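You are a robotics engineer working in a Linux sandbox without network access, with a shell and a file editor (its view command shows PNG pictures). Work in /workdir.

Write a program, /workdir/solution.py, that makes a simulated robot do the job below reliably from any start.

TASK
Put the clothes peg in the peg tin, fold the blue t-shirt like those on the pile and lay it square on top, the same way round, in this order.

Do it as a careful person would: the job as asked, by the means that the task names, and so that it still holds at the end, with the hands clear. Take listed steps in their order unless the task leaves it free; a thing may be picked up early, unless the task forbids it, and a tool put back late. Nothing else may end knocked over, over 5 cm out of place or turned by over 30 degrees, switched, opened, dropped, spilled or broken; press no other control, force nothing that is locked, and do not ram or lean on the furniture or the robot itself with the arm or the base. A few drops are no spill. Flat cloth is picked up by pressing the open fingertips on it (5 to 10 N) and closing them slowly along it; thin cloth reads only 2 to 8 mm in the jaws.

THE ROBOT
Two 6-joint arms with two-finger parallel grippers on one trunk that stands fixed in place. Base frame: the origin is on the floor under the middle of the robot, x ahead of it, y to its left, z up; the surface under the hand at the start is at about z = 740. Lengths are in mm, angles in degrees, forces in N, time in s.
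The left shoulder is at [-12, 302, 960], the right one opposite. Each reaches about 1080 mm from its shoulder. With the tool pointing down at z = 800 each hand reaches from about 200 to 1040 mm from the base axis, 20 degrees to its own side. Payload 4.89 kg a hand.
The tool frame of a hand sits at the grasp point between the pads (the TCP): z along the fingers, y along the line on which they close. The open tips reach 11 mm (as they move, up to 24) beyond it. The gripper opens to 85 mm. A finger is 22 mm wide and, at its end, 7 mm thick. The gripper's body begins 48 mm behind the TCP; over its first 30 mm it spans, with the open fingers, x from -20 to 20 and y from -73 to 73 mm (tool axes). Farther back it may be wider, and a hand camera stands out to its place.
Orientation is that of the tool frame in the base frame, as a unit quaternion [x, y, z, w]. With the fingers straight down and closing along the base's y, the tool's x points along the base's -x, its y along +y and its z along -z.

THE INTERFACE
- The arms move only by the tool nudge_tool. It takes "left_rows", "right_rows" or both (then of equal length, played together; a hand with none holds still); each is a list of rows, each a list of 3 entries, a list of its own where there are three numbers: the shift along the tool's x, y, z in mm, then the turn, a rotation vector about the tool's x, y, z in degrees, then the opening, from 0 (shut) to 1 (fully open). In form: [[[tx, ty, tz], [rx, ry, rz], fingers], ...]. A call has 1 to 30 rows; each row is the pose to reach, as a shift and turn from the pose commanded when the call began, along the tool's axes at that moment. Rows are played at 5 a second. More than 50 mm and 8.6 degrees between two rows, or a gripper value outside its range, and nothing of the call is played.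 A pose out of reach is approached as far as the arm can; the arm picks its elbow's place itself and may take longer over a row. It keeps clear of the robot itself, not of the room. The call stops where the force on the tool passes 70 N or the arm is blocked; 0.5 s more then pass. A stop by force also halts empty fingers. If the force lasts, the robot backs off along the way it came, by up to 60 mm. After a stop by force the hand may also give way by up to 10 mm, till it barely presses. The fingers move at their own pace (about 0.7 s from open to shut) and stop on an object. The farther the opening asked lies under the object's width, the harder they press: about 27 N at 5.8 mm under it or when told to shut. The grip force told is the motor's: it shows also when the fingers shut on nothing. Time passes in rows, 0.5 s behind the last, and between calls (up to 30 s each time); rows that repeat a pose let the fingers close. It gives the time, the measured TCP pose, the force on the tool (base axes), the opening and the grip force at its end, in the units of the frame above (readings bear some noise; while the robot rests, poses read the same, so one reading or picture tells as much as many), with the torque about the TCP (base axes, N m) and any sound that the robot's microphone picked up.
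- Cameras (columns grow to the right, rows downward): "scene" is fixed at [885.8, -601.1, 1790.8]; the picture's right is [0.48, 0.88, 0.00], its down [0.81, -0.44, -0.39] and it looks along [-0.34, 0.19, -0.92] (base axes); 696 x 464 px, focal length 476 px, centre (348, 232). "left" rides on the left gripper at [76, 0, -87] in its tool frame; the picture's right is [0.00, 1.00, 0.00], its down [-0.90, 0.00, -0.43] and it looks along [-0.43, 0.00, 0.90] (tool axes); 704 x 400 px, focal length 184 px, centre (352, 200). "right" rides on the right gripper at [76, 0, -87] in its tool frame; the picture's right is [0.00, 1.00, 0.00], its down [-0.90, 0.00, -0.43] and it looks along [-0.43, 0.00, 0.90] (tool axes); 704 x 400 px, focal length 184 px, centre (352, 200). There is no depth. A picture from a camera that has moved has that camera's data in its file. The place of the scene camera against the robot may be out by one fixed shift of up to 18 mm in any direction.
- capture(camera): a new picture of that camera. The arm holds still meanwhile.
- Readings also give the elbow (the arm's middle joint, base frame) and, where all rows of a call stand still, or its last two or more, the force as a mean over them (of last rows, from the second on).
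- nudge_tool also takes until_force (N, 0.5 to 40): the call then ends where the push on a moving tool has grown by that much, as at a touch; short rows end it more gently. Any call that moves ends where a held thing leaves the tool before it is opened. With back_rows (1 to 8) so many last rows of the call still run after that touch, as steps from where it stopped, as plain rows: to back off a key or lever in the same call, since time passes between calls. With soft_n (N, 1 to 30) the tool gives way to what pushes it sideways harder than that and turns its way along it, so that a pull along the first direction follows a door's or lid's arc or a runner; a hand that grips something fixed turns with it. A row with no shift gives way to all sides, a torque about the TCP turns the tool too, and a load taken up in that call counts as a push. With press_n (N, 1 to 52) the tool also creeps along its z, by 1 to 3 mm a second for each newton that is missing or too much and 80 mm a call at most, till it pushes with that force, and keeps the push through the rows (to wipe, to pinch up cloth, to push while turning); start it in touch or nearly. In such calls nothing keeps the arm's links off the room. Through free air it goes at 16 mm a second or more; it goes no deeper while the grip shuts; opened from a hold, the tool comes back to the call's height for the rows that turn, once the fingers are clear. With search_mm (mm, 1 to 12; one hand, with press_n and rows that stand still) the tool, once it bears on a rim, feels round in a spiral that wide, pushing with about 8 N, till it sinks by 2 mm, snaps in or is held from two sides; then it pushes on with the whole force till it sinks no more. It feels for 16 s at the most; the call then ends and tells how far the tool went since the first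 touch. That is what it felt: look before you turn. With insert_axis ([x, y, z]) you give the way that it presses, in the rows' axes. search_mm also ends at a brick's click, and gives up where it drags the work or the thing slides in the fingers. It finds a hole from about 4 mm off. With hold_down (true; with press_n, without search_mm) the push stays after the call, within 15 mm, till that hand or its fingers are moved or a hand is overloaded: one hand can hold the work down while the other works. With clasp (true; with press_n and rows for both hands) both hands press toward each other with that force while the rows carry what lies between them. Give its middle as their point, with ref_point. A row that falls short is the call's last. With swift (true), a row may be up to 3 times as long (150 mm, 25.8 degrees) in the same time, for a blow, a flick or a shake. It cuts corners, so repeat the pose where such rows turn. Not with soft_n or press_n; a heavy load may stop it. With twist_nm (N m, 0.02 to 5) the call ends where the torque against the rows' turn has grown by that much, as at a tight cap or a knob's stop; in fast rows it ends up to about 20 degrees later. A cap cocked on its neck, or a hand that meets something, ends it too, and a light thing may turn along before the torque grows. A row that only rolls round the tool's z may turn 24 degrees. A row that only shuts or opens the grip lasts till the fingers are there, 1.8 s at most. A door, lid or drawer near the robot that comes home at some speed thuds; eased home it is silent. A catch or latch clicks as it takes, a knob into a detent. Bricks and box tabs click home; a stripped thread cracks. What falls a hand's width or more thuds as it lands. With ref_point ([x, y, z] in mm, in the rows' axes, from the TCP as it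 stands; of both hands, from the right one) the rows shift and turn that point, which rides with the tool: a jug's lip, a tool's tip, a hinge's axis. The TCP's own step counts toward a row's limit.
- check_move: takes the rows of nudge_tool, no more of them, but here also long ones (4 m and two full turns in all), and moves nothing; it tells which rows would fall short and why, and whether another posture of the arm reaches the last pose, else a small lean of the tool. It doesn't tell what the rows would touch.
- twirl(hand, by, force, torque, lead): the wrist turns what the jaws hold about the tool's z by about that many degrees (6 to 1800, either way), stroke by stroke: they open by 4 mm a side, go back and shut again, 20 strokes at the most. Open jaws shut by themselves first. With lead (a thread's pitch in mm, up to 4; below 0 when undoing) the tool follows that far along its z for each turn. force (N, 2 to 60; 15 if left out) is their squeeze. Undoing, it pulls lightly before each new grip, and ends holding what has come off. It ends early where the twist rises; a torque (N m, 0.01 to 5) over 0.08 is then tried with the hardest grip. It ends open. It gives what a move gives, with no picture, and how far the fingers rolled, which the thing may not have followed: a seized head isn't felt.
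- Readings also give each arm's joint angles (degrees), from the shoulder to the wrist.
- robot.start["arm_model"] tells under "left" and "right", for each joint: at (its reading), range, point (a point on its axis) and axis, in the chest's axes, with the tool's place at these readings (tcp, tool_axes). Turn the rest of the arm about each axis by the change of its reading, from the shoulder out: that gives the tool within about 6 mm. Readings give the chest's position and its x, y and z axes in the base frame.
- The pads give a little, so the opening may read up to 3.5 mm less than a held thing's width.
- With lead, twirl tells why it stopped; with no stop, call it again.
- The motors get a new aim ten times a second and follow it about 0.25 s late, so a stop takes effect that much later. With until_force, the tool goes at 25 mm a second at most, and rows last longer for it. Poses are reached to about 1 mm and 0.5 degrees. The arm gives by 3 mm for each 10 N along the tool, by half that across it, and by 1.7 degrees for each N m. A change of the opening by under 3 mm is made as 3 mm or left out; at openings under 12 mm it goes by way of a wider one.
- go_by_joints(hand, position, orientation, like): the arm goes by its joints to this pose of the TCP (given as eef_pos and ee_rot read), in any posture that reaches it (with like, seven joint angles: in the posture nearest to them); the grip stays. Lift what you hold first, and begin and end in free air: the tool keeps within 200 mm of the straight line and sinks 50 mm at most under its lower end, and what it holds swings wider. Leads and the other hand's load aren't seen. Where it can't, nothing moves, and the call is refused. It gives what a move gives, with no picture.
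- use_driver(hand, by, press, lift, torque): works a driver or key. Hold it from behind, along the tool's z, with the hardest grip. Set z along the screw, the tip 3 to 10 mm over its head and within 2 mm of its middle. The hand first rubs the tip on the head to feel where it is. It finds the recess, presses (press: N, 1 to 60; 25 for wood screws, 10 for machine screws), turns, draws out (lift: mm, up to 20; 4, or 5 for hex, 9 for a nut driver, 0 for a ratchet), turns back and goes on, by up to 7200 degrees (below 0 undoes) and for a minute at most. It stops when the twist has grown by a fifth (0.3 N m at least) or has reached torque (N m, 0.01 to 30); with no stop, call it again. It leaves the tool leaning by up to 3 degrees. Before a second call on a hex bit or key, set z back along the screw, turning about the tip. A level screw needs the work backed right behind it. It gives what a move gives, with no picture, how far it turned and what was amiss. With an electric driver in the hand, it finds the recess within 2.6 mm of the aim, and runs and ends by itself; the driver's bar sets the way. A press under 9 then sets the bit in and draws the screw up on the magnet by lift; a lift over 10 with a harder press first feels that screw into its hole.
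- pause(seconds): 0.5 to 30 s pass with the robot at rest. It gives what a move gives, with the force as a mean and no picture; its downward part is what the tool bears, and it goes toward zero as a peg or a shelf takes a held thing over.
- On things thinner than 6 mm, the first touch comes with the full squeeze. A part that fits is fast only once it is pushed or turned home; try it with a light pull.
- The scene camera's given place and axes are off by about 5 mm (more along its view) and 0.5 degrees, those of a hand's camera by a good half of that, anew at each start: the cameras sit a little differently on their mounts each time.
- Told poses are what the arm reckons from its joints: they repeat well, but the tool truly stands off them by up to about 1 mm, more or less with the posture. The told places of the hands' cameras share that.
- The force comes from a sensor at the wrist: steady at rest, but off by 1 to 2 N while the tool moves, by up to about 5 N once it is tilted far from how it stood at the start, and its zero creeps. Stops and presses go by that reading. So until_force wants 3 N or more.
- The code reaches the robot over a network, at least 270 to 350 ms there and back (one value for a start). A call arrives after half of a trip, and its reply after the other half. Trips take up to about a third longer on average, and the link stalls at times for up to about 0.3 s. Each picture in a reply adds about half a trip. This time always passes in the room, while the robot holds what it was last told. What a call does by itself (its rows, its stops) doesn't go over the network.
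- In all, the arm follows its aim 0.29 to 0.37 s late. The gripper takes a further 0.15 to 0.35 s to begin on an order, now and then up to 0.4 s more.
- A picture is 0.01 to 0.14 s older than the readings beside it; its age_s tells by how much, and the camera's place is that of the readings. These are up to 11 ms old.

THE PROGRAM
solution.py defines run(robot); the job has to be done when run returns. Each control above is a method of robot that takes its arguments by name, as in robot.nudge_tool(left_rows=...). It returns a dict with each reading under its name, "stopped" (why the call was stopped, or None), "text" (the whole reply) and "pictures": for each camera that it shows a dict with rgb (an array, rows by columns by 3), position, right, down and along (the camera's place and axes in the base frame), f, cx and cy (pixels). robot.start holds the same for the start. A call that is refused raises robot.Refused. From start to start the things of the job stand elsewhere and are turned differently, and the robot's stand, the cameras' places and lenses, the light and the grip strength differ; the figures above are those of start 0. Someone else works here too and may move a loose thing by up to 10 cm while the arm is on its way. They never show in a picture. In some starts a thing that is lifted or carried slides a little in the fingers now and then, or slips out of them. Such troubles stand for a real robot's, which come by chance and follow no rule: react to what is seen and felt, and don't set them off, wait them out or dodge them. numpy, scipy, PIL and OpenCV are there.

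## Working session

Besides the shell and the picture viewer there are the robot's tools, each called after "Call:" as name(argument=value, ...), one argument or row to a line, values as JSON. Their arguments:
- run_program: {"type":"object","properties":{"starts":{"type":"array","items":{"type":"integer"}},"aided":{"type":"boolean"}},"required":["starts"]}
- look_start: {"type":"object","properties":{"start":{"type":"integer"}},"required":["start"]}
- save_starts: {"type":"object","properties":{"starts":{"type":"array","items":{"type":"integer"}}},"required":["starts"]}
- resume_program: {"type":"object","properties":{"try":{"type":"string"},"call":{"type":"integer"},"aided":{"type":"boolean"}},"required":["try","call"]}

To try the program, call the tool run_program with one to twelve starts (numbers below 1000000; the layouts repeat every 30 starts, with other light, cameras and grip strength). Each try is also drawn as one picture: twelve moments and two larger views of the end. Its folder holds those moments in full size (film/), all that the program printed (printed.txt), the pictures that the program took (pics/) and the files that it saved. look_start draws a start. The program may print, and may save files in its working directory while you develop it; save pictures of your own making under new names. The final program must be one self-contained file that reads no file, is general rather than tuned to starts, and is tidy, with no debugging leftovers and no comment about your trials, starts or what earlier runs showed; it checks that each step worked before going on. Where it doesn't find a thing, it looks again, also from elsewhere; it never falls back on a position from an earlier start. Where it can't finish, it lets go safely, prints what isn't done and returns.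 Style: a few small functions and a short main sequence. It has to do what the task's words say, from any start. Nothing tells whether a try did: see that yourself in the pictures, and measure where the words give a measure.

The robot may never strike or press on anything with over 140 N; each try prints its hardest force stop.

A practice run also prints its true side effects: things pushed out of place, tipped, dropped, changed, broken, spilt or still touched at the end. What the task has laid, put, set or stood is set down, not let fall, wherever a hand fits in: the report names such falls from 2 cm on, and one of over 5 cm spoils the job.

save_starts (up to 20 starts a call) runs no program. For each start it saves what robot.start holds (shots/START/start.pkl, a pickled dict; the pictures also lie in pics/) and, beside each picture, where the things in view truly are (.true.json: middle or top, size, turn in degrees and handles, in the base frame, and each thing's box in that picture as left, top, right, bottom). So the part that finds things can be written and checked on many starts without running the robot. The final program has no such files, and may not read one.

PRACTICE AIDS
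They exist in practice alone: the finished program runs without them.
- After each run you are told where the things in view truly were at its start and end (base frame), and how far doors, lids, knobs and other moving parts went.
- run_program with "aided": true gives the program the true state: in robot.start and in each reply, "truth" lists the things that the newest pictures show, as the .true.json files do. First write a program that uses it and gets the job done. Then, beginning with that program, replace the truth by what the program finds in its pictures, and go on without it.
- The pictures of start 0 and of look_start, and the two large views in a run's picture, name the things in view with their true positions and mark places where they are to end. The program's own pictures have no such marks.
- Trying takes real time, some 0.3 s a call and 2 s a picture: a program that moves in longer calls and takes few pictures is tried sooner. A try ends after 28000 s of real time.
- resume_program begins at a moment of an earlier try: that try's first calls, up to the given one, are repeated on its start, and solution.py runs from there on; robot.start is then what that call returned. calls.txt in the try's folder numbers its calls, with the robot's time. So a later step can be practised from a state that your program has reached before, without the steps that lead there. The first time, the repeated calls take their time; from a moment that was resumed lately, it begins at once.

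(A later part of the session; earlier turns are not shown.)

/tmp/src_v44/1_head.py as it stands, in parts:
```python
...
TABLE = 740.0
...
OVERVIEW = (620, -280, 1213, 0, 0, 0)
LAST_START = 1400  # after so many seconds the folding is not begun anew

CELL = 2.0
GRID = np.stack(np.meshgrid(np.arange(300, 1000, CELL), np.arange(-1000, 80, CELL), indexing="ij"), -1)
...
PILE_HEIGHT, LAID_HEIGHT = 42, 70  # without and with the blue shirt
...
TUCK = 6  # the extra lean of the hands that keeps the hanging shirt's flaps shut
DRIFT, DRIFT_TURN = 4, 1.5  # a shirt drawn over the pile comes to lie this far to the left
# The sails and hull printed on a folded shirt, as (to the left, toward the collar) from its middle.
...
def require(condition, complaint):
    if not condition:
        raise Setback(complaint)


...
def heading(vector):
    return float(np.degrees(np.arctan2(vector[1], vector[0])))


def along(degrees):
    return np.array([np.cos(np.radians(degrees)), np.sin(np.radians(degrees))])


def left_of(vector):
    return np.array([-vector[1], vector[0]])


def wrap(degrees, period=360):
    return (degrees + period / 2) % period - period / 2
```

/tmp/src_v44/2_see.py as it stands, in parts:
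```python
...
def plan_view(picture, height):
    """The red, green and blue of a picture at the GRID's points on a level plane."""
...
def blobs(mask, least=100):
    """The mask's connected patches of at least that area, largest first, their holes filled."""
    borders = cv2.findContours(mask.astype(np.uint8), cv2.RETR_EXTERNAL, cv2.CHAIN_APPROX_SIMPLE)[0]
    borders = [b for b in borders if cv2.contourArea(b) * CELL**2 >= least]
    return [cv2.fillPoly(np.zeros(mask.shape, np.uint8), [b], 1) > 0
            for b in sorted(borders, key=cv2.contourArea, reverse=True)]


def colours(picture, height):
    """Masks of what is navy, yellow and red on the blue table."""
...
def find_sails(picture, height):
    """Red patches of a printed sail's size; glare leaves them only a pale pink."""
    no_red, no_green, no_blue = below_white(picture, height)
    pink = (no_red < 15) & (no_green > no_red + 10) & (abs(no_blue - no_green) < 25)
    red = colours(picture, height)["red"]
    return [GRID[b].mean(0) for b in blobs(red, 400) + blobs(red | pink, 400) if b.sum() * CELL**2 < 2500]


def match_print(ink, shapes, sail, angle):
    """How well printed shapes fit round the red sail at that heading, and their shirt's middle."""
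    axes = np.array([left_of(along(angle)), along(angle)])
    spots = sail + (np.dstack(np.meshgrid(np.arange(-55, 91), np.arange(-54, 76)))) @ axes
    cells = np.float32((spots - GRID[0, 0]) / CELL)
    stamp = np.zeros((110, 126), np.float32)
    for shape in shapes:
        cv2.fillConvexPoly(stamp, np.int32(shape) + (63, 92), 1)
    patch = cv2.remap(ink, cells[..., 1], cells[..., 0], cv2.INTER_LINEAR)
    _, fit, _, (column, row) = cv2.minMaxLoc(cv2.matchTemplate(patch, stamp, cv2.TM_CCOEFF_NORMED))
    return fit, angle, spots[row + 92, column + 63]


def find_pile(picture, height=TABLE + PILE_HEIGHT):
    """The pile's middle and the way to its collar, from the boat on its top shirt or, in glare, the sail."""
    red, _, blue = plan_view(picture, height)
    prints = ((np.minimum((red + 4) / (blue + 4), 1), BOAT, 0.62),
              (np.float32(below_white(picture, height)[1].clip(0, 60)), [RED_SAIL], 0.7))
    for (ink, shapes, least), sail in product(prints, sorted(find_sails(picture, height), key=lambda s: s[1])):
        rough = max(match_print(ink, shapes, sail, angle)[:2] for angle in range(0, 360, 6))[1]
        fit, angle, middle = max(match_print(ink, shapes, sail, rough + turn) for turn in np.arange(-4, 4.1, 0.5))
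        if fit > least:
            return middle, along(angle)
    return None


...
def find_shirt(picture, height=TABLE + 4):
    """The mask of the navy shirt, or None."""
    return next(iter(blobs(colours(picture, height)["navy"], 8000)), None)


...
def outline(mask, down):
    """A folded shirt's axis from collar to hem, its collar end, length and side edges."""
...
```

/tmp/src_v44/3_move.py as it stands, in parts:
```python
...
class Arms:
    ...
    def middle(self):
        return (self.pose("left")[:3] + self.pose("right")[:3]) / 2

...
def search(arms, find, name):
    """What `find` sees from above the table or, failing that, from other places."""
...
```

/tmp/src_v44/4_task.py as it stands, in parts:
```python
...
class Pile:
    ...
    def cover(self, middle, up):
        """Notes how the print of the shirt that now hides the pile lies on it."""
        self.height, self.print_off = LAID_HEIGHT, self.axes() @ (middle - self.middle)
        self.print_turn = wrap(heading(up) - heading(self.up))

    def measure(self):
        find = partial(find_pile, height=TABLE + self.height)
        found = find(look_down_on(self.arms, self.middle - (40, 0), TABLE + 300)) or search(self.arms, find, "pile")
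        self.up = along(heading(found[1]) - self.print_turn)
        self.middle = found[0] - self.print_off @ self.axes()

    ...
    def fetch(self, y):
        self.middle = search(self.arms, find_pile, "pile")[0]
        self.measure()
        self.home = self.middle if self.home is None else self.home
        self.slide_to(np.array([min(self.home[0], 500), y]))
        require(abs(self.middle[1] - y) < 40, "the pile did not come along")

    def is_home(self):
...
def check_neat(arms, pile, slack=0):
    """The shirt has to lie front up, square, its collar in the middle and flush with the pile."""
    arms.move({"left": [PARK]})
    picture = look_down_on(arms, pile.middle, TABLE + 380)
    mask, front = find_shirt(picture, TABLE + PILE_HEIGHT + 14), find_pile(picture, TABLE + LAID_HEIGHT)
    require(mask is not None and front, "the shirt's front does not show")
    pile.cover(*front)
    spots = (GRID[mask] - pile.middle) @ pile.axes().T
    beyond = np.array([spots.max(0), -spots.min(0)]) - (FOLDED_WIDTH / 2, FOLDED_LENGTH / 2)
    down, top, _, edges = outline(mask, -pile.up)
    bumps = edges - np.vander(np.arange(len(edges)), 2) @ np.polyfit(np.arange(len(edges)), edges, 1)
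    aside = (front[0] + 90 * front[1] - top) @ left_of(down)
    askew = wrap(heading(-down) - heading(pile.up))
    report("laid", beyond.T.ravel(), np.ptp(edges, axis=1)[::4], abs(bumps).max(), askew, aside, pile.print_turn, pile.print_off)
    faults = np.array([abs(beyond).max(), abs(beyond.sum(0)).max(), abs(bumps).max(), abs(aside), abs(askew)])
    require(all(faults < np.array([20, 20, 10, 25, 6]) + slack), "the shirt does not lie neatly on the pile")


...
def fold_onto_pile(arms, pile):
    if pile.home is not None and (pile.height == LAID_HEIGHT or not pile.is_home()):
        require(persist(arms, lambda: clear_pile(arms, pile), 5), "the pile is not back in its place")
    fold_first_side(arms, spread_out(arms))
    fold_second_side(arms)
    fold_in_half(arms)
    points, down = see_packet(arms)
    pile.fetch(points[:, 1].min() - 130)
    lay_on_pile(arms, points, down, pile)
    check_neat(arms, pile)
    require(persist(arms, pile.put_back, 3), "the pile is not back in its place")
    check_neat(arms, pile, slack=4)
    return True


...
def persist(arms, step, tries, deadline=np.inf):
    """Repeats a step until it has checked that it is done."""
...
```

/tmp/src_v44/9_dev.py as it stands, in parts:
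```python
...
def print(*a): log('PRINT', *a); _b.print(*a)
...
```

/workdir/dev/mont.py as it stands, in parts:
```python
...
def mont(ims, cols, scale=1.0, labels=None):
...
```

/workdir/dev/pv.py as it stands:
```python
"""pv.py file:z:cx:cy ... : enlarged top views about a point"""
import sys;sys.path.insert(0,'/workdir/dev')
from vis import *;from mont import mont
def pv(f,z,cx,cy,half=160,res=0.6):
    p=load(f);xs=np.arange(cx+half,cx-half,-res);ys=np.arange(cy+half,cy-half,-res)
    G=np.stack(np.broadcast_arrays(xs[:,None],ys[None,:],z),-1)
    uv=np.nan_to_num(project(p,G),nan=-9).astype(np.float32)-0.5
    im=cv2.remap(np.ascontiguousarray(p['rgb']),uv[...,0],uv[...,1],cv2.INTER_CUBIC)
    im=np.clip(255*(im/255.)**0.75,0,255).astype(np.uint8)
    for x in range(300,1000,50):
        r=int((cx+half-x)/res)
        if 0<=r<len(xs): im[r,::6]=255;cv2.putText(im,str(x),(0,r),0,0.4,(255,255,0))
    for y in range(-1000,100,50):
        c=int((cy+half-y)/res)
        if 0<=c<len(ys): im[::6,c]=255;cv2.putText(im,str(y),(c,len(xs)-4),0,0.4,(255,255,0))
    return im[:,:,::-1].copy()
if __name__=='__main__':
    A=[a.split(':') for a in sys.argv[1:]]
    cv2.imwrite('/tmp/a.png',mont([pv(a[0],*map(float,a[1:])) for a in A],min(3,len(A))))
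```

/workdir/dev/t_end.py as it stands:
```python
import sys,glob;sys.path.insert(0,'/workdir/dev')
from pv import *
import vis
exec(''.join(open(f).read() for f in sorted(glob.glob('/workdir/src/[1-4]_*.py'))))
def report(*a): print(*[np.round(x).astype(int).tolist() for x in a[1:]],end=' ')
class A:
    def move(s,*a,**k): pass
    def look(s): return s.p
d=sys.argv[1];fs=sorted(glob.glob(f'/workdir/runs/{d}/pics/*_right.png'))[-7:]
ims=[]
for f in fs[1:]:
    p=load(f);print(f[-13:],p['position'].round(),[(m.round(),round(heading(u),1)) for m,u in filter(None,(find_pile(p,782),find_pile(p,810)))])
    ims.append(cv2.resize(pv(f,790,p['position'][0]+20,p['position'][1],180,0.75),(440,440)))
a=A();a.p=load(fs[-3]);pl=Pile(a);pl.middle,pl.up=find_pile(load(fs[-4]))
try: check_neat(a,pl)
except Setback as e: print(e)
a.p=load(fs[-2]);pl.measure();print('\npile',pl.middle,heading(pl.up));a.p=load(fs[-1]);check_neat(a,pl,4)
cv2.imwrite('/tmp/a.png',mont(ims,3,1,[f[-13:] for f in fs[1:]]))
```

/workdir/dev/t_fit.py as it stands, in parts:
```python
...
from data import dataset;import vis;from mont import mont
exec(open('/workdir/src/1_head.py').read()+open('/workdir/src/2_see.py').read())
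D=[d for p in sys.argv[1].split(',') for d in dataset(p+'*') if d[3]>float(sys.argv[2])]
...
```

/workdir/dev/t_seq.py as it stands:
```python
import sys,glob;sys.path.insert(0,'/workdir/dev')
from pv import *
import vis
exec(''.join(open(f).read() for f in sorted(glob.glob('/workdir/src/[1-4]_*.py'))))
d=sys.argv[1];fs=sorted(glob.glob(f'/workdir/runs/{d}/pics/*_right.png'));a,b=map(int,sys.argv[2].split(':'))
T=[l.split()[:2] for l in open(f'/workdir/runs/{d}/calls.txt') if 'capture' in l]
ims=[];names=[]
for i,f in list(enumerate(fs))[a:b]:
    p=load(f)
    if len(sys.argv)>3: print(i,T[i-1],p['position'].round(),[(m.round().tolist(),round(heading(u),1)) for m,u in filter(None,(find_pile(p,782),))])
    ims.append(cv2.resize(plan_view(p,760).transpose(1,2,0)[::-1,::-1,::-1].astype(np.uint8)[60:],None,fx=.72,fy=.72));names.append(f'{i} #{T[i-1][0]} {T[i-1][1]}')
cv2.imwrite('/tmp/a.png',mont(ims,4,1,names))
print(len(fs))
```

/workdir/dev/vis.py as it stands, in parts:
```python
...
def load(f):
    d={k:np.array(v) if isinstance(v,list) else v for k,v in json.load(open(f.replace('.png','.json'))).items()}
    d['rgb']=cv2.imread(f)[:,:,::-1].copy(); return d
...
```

View /tmp/a.png

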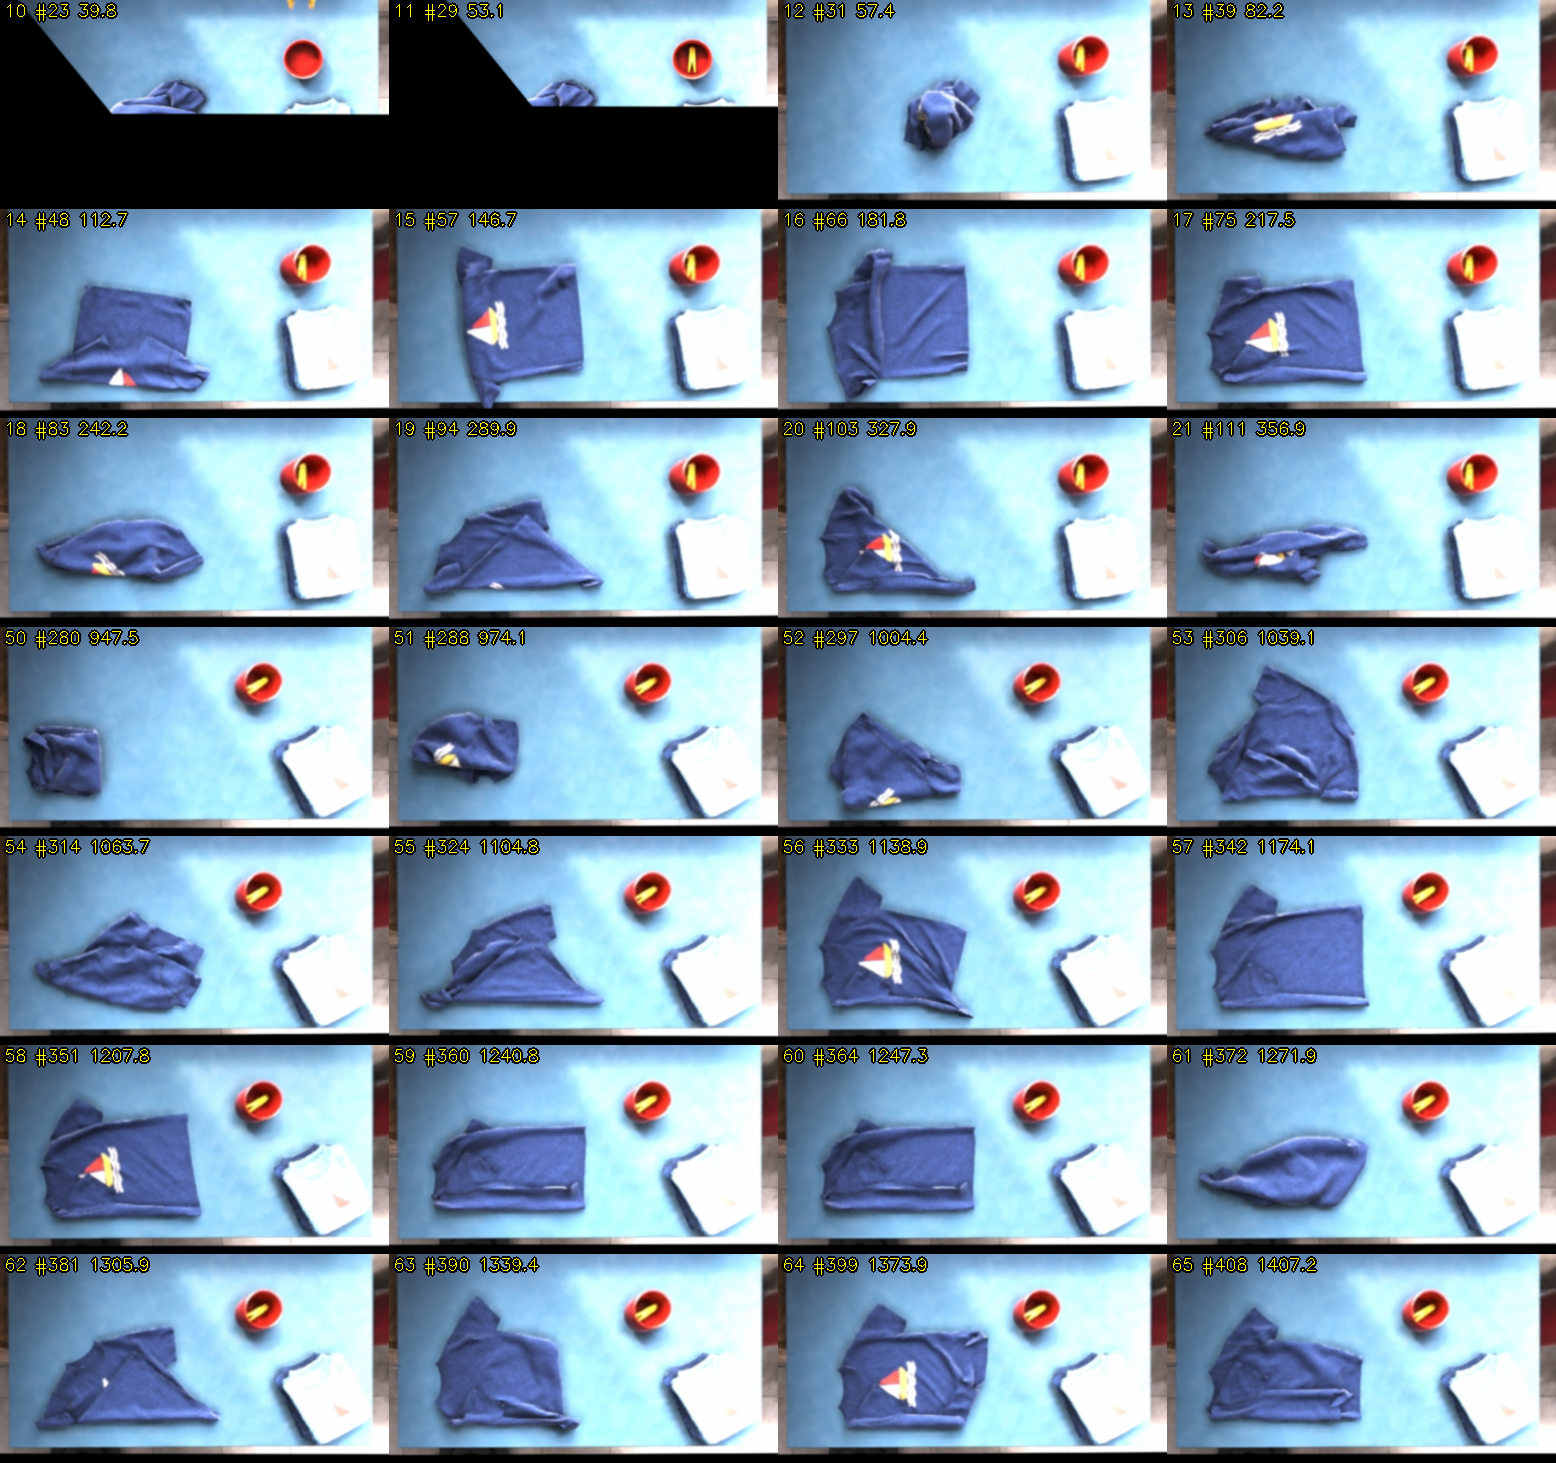

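View /tmp/b.png

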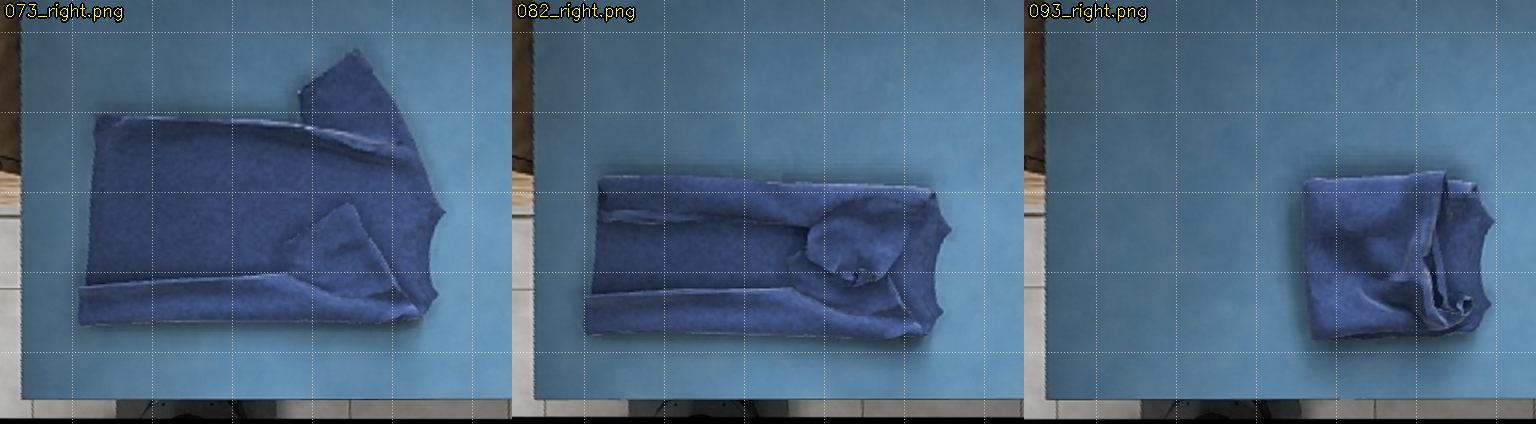

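```bash
cd /workdir; python - <<'E'
import sys,glob;sys.path.insert(0,'/workdir/dev')
from pv import *
ims=[];names=[]
for s in (2004,2013,2012):
    fs=sorted(glob.glob(f'runs/047_start{s}/pics/*_right.png'))
    for k in (-8,-7,-3,-2):
        p=load(fs[k]);c=(530,-130) if k<-4 else (p['position'][0]+(20 if k==-3 else 50),p['position'][1])
        ims.append(cv2.resize(pv(fs[k],752 if k<-4 else 795,*c,160,1),(320,320)));names.append(f'{s} {k}')
a=mont(ims,4,1,names)
cv2.imwrite('/tmp/c.png',np.vstack([a,np.hstack([cv2.imread(f'runs/047_start{s}/film.png')[600:,:640] for s in (2004,2013)])]))
E
```

```text
(no output)
```

View /tmp/c.png

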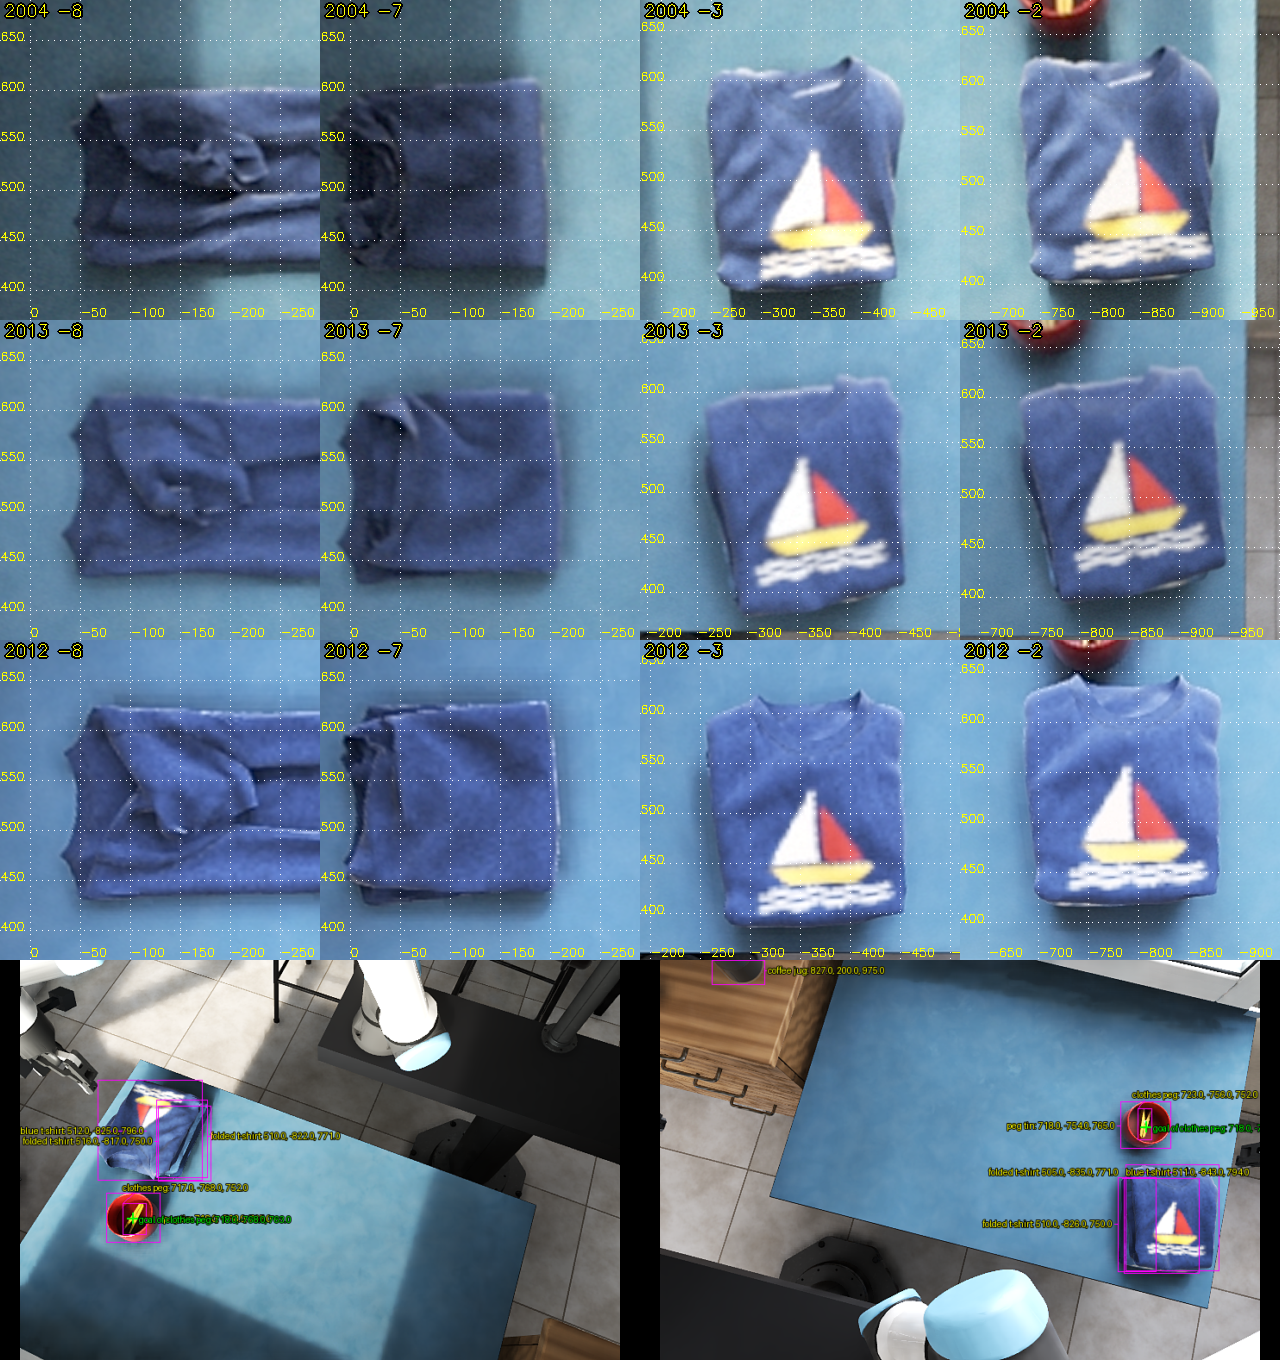

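```bash
cd /workdir; cat > dev/t_fin.py <<'E'
import sys,glob,re;sys.path.insert(0,'/workdir/dev')
import vis
exec(''.join(open(f).read() for f in sorted(glob.glob('/workdir/src/[1-4]_*.py'))))
R=[]
for r in sys.argv[1:]:
  for d in sorted(glob.glob(f'/workdir/runs/{r}_start*')):
    if 'Done.' not in open(d+'/printed.txt').read(): continue
    fs=sorted(glob.glob(d+'/pics/*_right.png'));m,u=find_pile(vis.load(fs[-4]));p=vis.load(fs[-3])
    mask=find_shirt(p,TABLE+56);ax=np.array([left_of(u),u]);s=(GRID[mask]-m)@ax.T
    rows=[np.percentile(s[abs(s[:,1]-r)<12,0],(100,0))*(1,-1)-94.5 for r in (75,0,-70)]
    down,top,_,edges=outline(mask,-u);f=find_pile(p,810)
    pk=find_shirt(vis.load(fs[-7]),TABLE+16);dn,tp,size,_=outline(pk,along(-90))
    o=[*np.ravel(rows),wrap(heading(-down)-heading(u)),s[:,1].max()-114,-s[:,1].min()-114,*(ax@(f[0]-m)),size];R.append(o)
    print(d[14:],'L/R',np.round(rows).astype(int).tolist(),'askew %.0f far %.0f near %.0f print %.0f %.0f packet %.0f'%tuple(o[6:]))
print(np.mean(R,0).round(1),np.std(R,0).round(1))
E
python dev/t_fin.py 042 047; diff <(cat /tmp/src_v36/*.py) <(cat src/*.py) | grep -nE "CREASE|edge \+|end = "; python dev/t_seq.py 047_start2010 8:20
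```

```text
042_start2001 L/R [[16, -26], [7, -17], [-6, -14]] askew 7 far 6 near -2 print -4 20 packet 221
042_start2002 L/R [[-3, 4], [-5, -2], [-10, -7]] askew -0 far 2 near -1 print -20 31 packet 204
047_start2004 L/R [[-8, 12], [-10, 1], [-13, -6]] askew -3 far 3 near -3 print -23 26 packet 211
047_start2005 L/R [[-10, 2], [-11, -4], [-10, -9]] askew -2 far -5 near -0 print -11 13 packet 214
047_start2006 L/R [[-15, 15], [-15, 12], [-20, 1]] askew -2 far 9 near 3 print -25 29 packet 215
047_start2007 L/R [[-4, -1], [-4, -5], [-11, -9]] askew 1 far -1 near 0 print -15 16 packet 207
047_start2008 L/R [[-5, -1], [-7, -11], [-9, -16]] askew -2 far -2 near 3 print -11 25 packet 208
047_start2009 L/R [[-4, -4], [-5, -3], [-6, -12]] askew -2 far -14 near -1 print -13 5 packet 215
047_start2010 L/R [[4, -5], [0, -4], [-12, -12]] askew 3 far -2 near -1 print -12 14 packet 219
047_start2011 L/R [[2, -6], [4, -11], [-6, -17]] askew -0 far -3 near -1 print -8 23 packet 209
047_start2012 L/R [[-12, 16], [-9, 9], [-12, 5]] askew -1 far 10 near -5 print -21 23 packet 214
047_start2013 L/R [[-11, 14], [-9, 7], [-19, 1]] askew 1 far 2 near -3 print -13 41 packet 220
047_start2014 L/R [[-3, 16], [-9, 10], [-16, 5]] askew 1 far 13 near -7 print -21 28 packet 209
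[-4.100e+00  2.700e+00 -5.600e+00 -1.300e+00 -1.150e+01 -7.000e+00
  1.000e-01  1.400e+00 -1.300e+00 -1.520e+01  2.270e+01  2.127e+02] [ 7.8 11.6  6.   8.5  4.5  7.4  2.6  6.8  2.7  6.1  8.9  4.9]
7:< CREASE = 202  # from the collar to the last fold; hanging the shirt from that fold adds the rest
10:> CREASE = 206  # from the collar to the last fold; hanging the shirt from that fold adds the rest
177:<     end = edge + (INSET + 14) * up
179:>     end = edge + 31 * up
24
```

View /tmp/a.png

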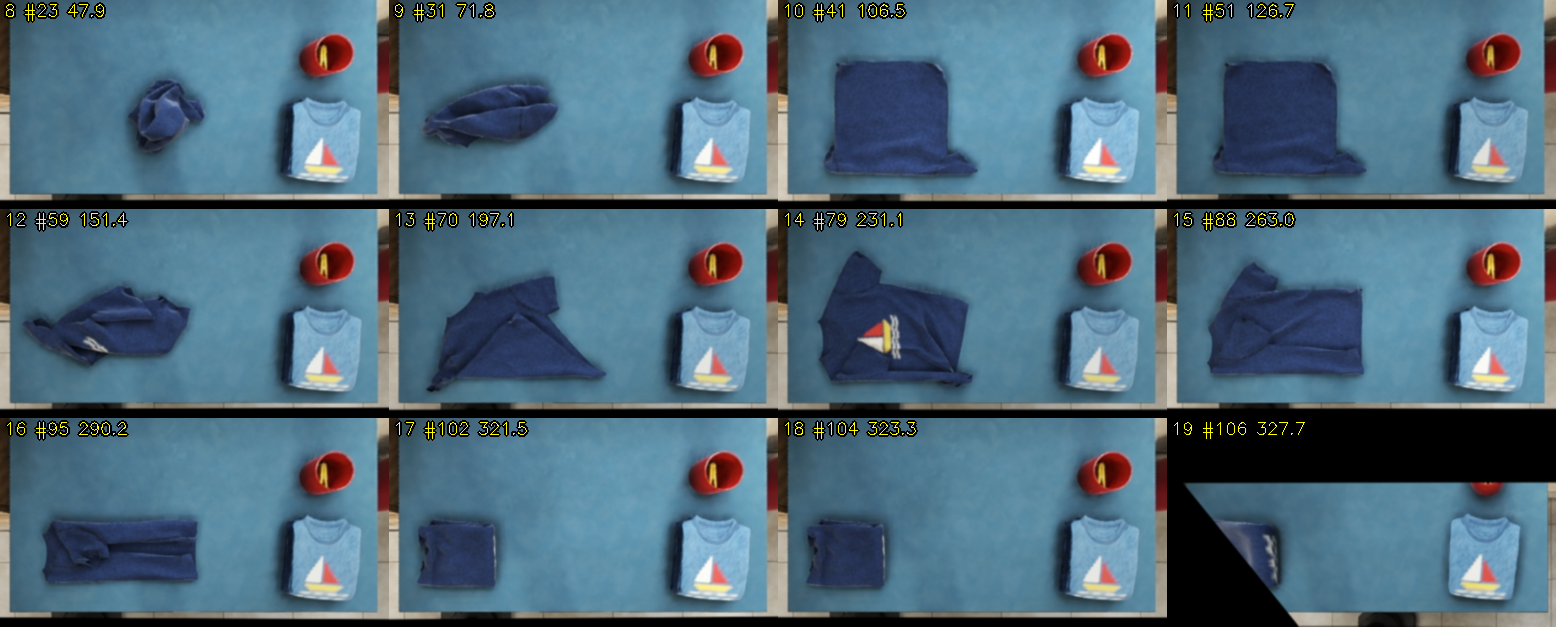

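```bash
cd /workdir; python - <<'E'
p='src/2_see.py'
s=open(p).read()
old=s[s.index('    red = colours(picture, height)["red"]\n    return [GRID'):s.index("\n\n\ndef match_print")]
s=s.replace(old,'''    red = colours(picture, height)["red"]
    unseen = cv2.dilate(np.uint8(plan_view(picture, height).max(0) == 0), np.ones((15, 15)))
    return [GRID[b].mean(0) for b in blobs(red, 400) + blobs(red | pink, 400)
            if b.sum() * CELL**2 < 2500 and not unseen[b].any()]''')
s=s.replace('''"""Red patches of a printed sail's size; glare leaves them only a pale pink."""''','''"""Red patches of a printed sail's size that are wholly in view; glare leaves them a pale pink."""''')
s=s.replace("def find_pile(picture, height=TABLE + PILE_HEIGHT):","def find_pile(picture, height=TABLE + PILE_HEIGHT, up=None):")
s=s.replace("    for (ink, shapes, least), sail in","    angles = np.arange(0, 360, 6) if up is None else heading(up) + np.arange(-36, 37, 6)\n    for (ink, shapes, least), sail in")
s=s.replace("[:2] for angle in range(0, 360, 6))[1]","[:2] for angle in angles)[1]")
open(p,'w').write(s)
p='src/4_task.py'
s=open(p).read()
s=s.replace("partial(find_pile, height=TABLE + self.height)","partial(find_pile, height=TABLE + self.height, up=self.up)")
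s=s.replace('''        self.middle = search(self.arms, find_pile, "pile")[0]
''','''        self.middle, self.up = search(self.arms, find_pile, "pile")
''')
s=s.replace('''        require(abs(self.middle[1] - y) < 40, "the pile did not come along")
''','''        return abs(self.middle[1] - y) < 40
''')
s=s.replace('''    pile.fetch(points[:, 1].min() - 130)
''','''    require(persist(arms, lambda: pile.fetch(points[:, 1].min() - 130), 2), "the pile did not come along")
''')
s=s.replace("find_pile(picture, TABLE + LAID_HEIGHT)\n","find_pile(picture, TABLE + LAID_HEIGHT, pile.up)\n")
s=s.replace('''    pile.cover(*front)
''','''    pile.cover(*front)
    require(pile.print_off[1] < 36 + slack, "the collar hangs over the pile's edge")
''')
s=s.replace("end = edge + 31 * up","end = edge + 30 * up")
open(p,'w').write(s)
p='src/1_head.py'
s=open(p).read()
s=s.replace("CREASE = 206","CREASE = 204").replace("DRIFT, DRIFT_TURN = 4, 1.5","DRIFT, DRIFT_TURN = 2, 1").replace("LAST_START = 1400","LAST_START = 2400")
open(p,'w').write(s)
E
dev/final.sh; python dev/t_p3.py | grep -v "^('over.*array\|^('start.*array"
cat > dev/t_fp.py <<'E'
import sys,glob,re;sys.path.insert(0,'/workdir/dev')
import vis
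exec(''.join(open(f).read() for f in sorted(glob.glob('/workdir/src/[1-4]_*.py'))))
n=0
for f in sorted(glob.glob('/workdir/runs/04[27]_start*/pics/*_right.png')):
    p=vis.load(f)
    try: S=find_sails(p,782)
    except Setback as e: print(f[14:],e);continue
    odd=[s.round().tolist() for s in S if s[1]<-600 and not(400<s[0]<530)]
    n+=1
    if odd:
        r=find_pile(p);print(f[14:],odd[:2],r and (r[0].round(),round(heading(r[1]))))
print(n)
E
time python dev/t_fp.py | tail -40
```

```text
876 solution.py
start 103 [-0.4  4.5  1.4] [3.6 4.3 0.8] [ 8.8 15.6  3. ]
over 35 [2.  7.1 1.8] [2.9 4.6 0.7] [ 6.7 15.7  3.5]
measure 63 [1.2 0.7 0.7] [2.4 2.2 0.6] [7.  7.2 2.5]
glare 9 [-2.9  2.9 -1.4] [1.8 3.8 1.5] [ 5.2 12.3  4.5]
('glare', '/workdir/runs/042_start2003/pics/161_right.png', 498, -810, None)
('glare', '/workdir/runs/042_start2003/pics/163_right.png', 498, -810, None)
('glare', '/workdir/runs/042_start2003/pics/325_right.png', 498, -810, None)
('glare', '/workdir/runs/042_start2003/pics/332_right.png', 498, -810, None)
042_start2003/pics/000_right.png [[319.0, -772.0]] (array([ 493., -805.]), 6)
042_start2003/pics/005_right.png [[636.0, -978.0]] None
042_start2003/pics/022_right.png [[744.0, -744.0]] (array([ 745., -693.]), 70)
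042_start2003/pics/024_right.png [[648.0, -981.0]] None
042_start2003/pics/027_right.png [[625.0, -984.0]] None
042_start2003/pics/035_right.png [[639.0, -982.0]] None
042_start2003/pics/161_right.png [[876.0, -952.0]] None
042_start2003/pics/169_right.png [[538.0, -989.0]] None
042_start2003/pics/176_right.png [[880.0, -953.0]] None
042_start2003/pics/195_right.png [[873.0, -952.0]] None
042_start2003/pics/334_right.png [[555.0, -990.0]] None
042_start2003/pics/340_right.png [[883.0, -965.0]] None
042_start2003/pics/396_right.png [[874.0, -950.0]] None
042_start2003/pics/481_right.png [[877.0, -955.0]] None
042_start2003/pics/546_right.png [[879.0, -960.0]] (array([ 532., -152.]), 88)
042_start2003/pics/597_right.png [[544.0, -990.0]] None
042_start2003/pics/731_right.png [[873.0, -950.0]] None
042_start2003/pics/740_right.png [[557.0, -990.0]] None
042_start2003/pics/851_right.png [[564.0, -990.0]] None
047_start2003/pics/000_right.png [[319.0, -772.0]] (array([ 493., -805.]), 6)
047_start2003/pics/005_right.png [[637.0, -976.0]] None
047_start2003/pics/007_right.png [[653.0, -984.0]] None
047_start2003/pics/026_right.png [[648.0, -982.0]] None
047_start2003/pics/037_right.png [[644.0, -982.0]] None
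047_start2003/pics/195_right.png [[880.0, -962.0]] None
047_start2003/pics/211_right.png [[876.0, -953.0]] None
047_start2003/pics/324_right.png [[317.0, -865.0]] (array([ 451., -788.]), 27)
047_start2003/pics/328_right.png [[371.0, -978.0]] (array([ 485., -815.]), 28)
047_start2003/pics/396_right.png [[883.0, -959.0]] None
047_start2003/pics/415_right.png [[882.0, -971.0]] None
047_start2005/pics/000_right.png the table is not in view
550
real	0m40.795s
user	0m35.932s
sys	0m6.947s
```

```bash
cd /workdir; cp -r src /tmp/src_v48; cp solution.py /tmp/sol_048.py; python dev/t_end.py 047_start2012 | tail -3; python dev/t_end.py 047_start2013 2>&1 | tail -12 | cut -c1-120
```

```text
[-8, 17, 10, -5] [191, 191, 189, 187, 183, 183] 3 -1 12 -2 [-21, 23] 
pile [ 524.8015902  -774.96282993] 3.5000000000000013
[-10, 15, 15, -6] [188, 186, 186, 184, 184, 180] 2 -2 11 -2 [-21, 23] 125_right.png [ 467. -840. 1127.] [(array([ 559., -847.]), 7.0), (array([ 552., -844.]), 9.0)]
129_right.png [ 509. -837. 1207.] [(array([ 556., -846.]), 8.0), (array([ 553., -844.]), 9.5)]
the collar hangs over the pile's edge

pile [ 508.9614221  -836.75403725] 8.0
Traceback (most recent call last):
  File "/workdir/dev/t_end.py", line 17, in <module>
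    a.p=load(fs[-2]);pl.measure();print('\npile',pl.middle,heading(pl.up));a.p=load(fs[-1]);check_neat(a,pl,4)
                                                                                            ~~~~~~~~~~^^^^^^^^
  File "<string>", line 796, in check_neat
  File "<string>", line 52, in require
Setback: the collar hangs over the pile's edge
```

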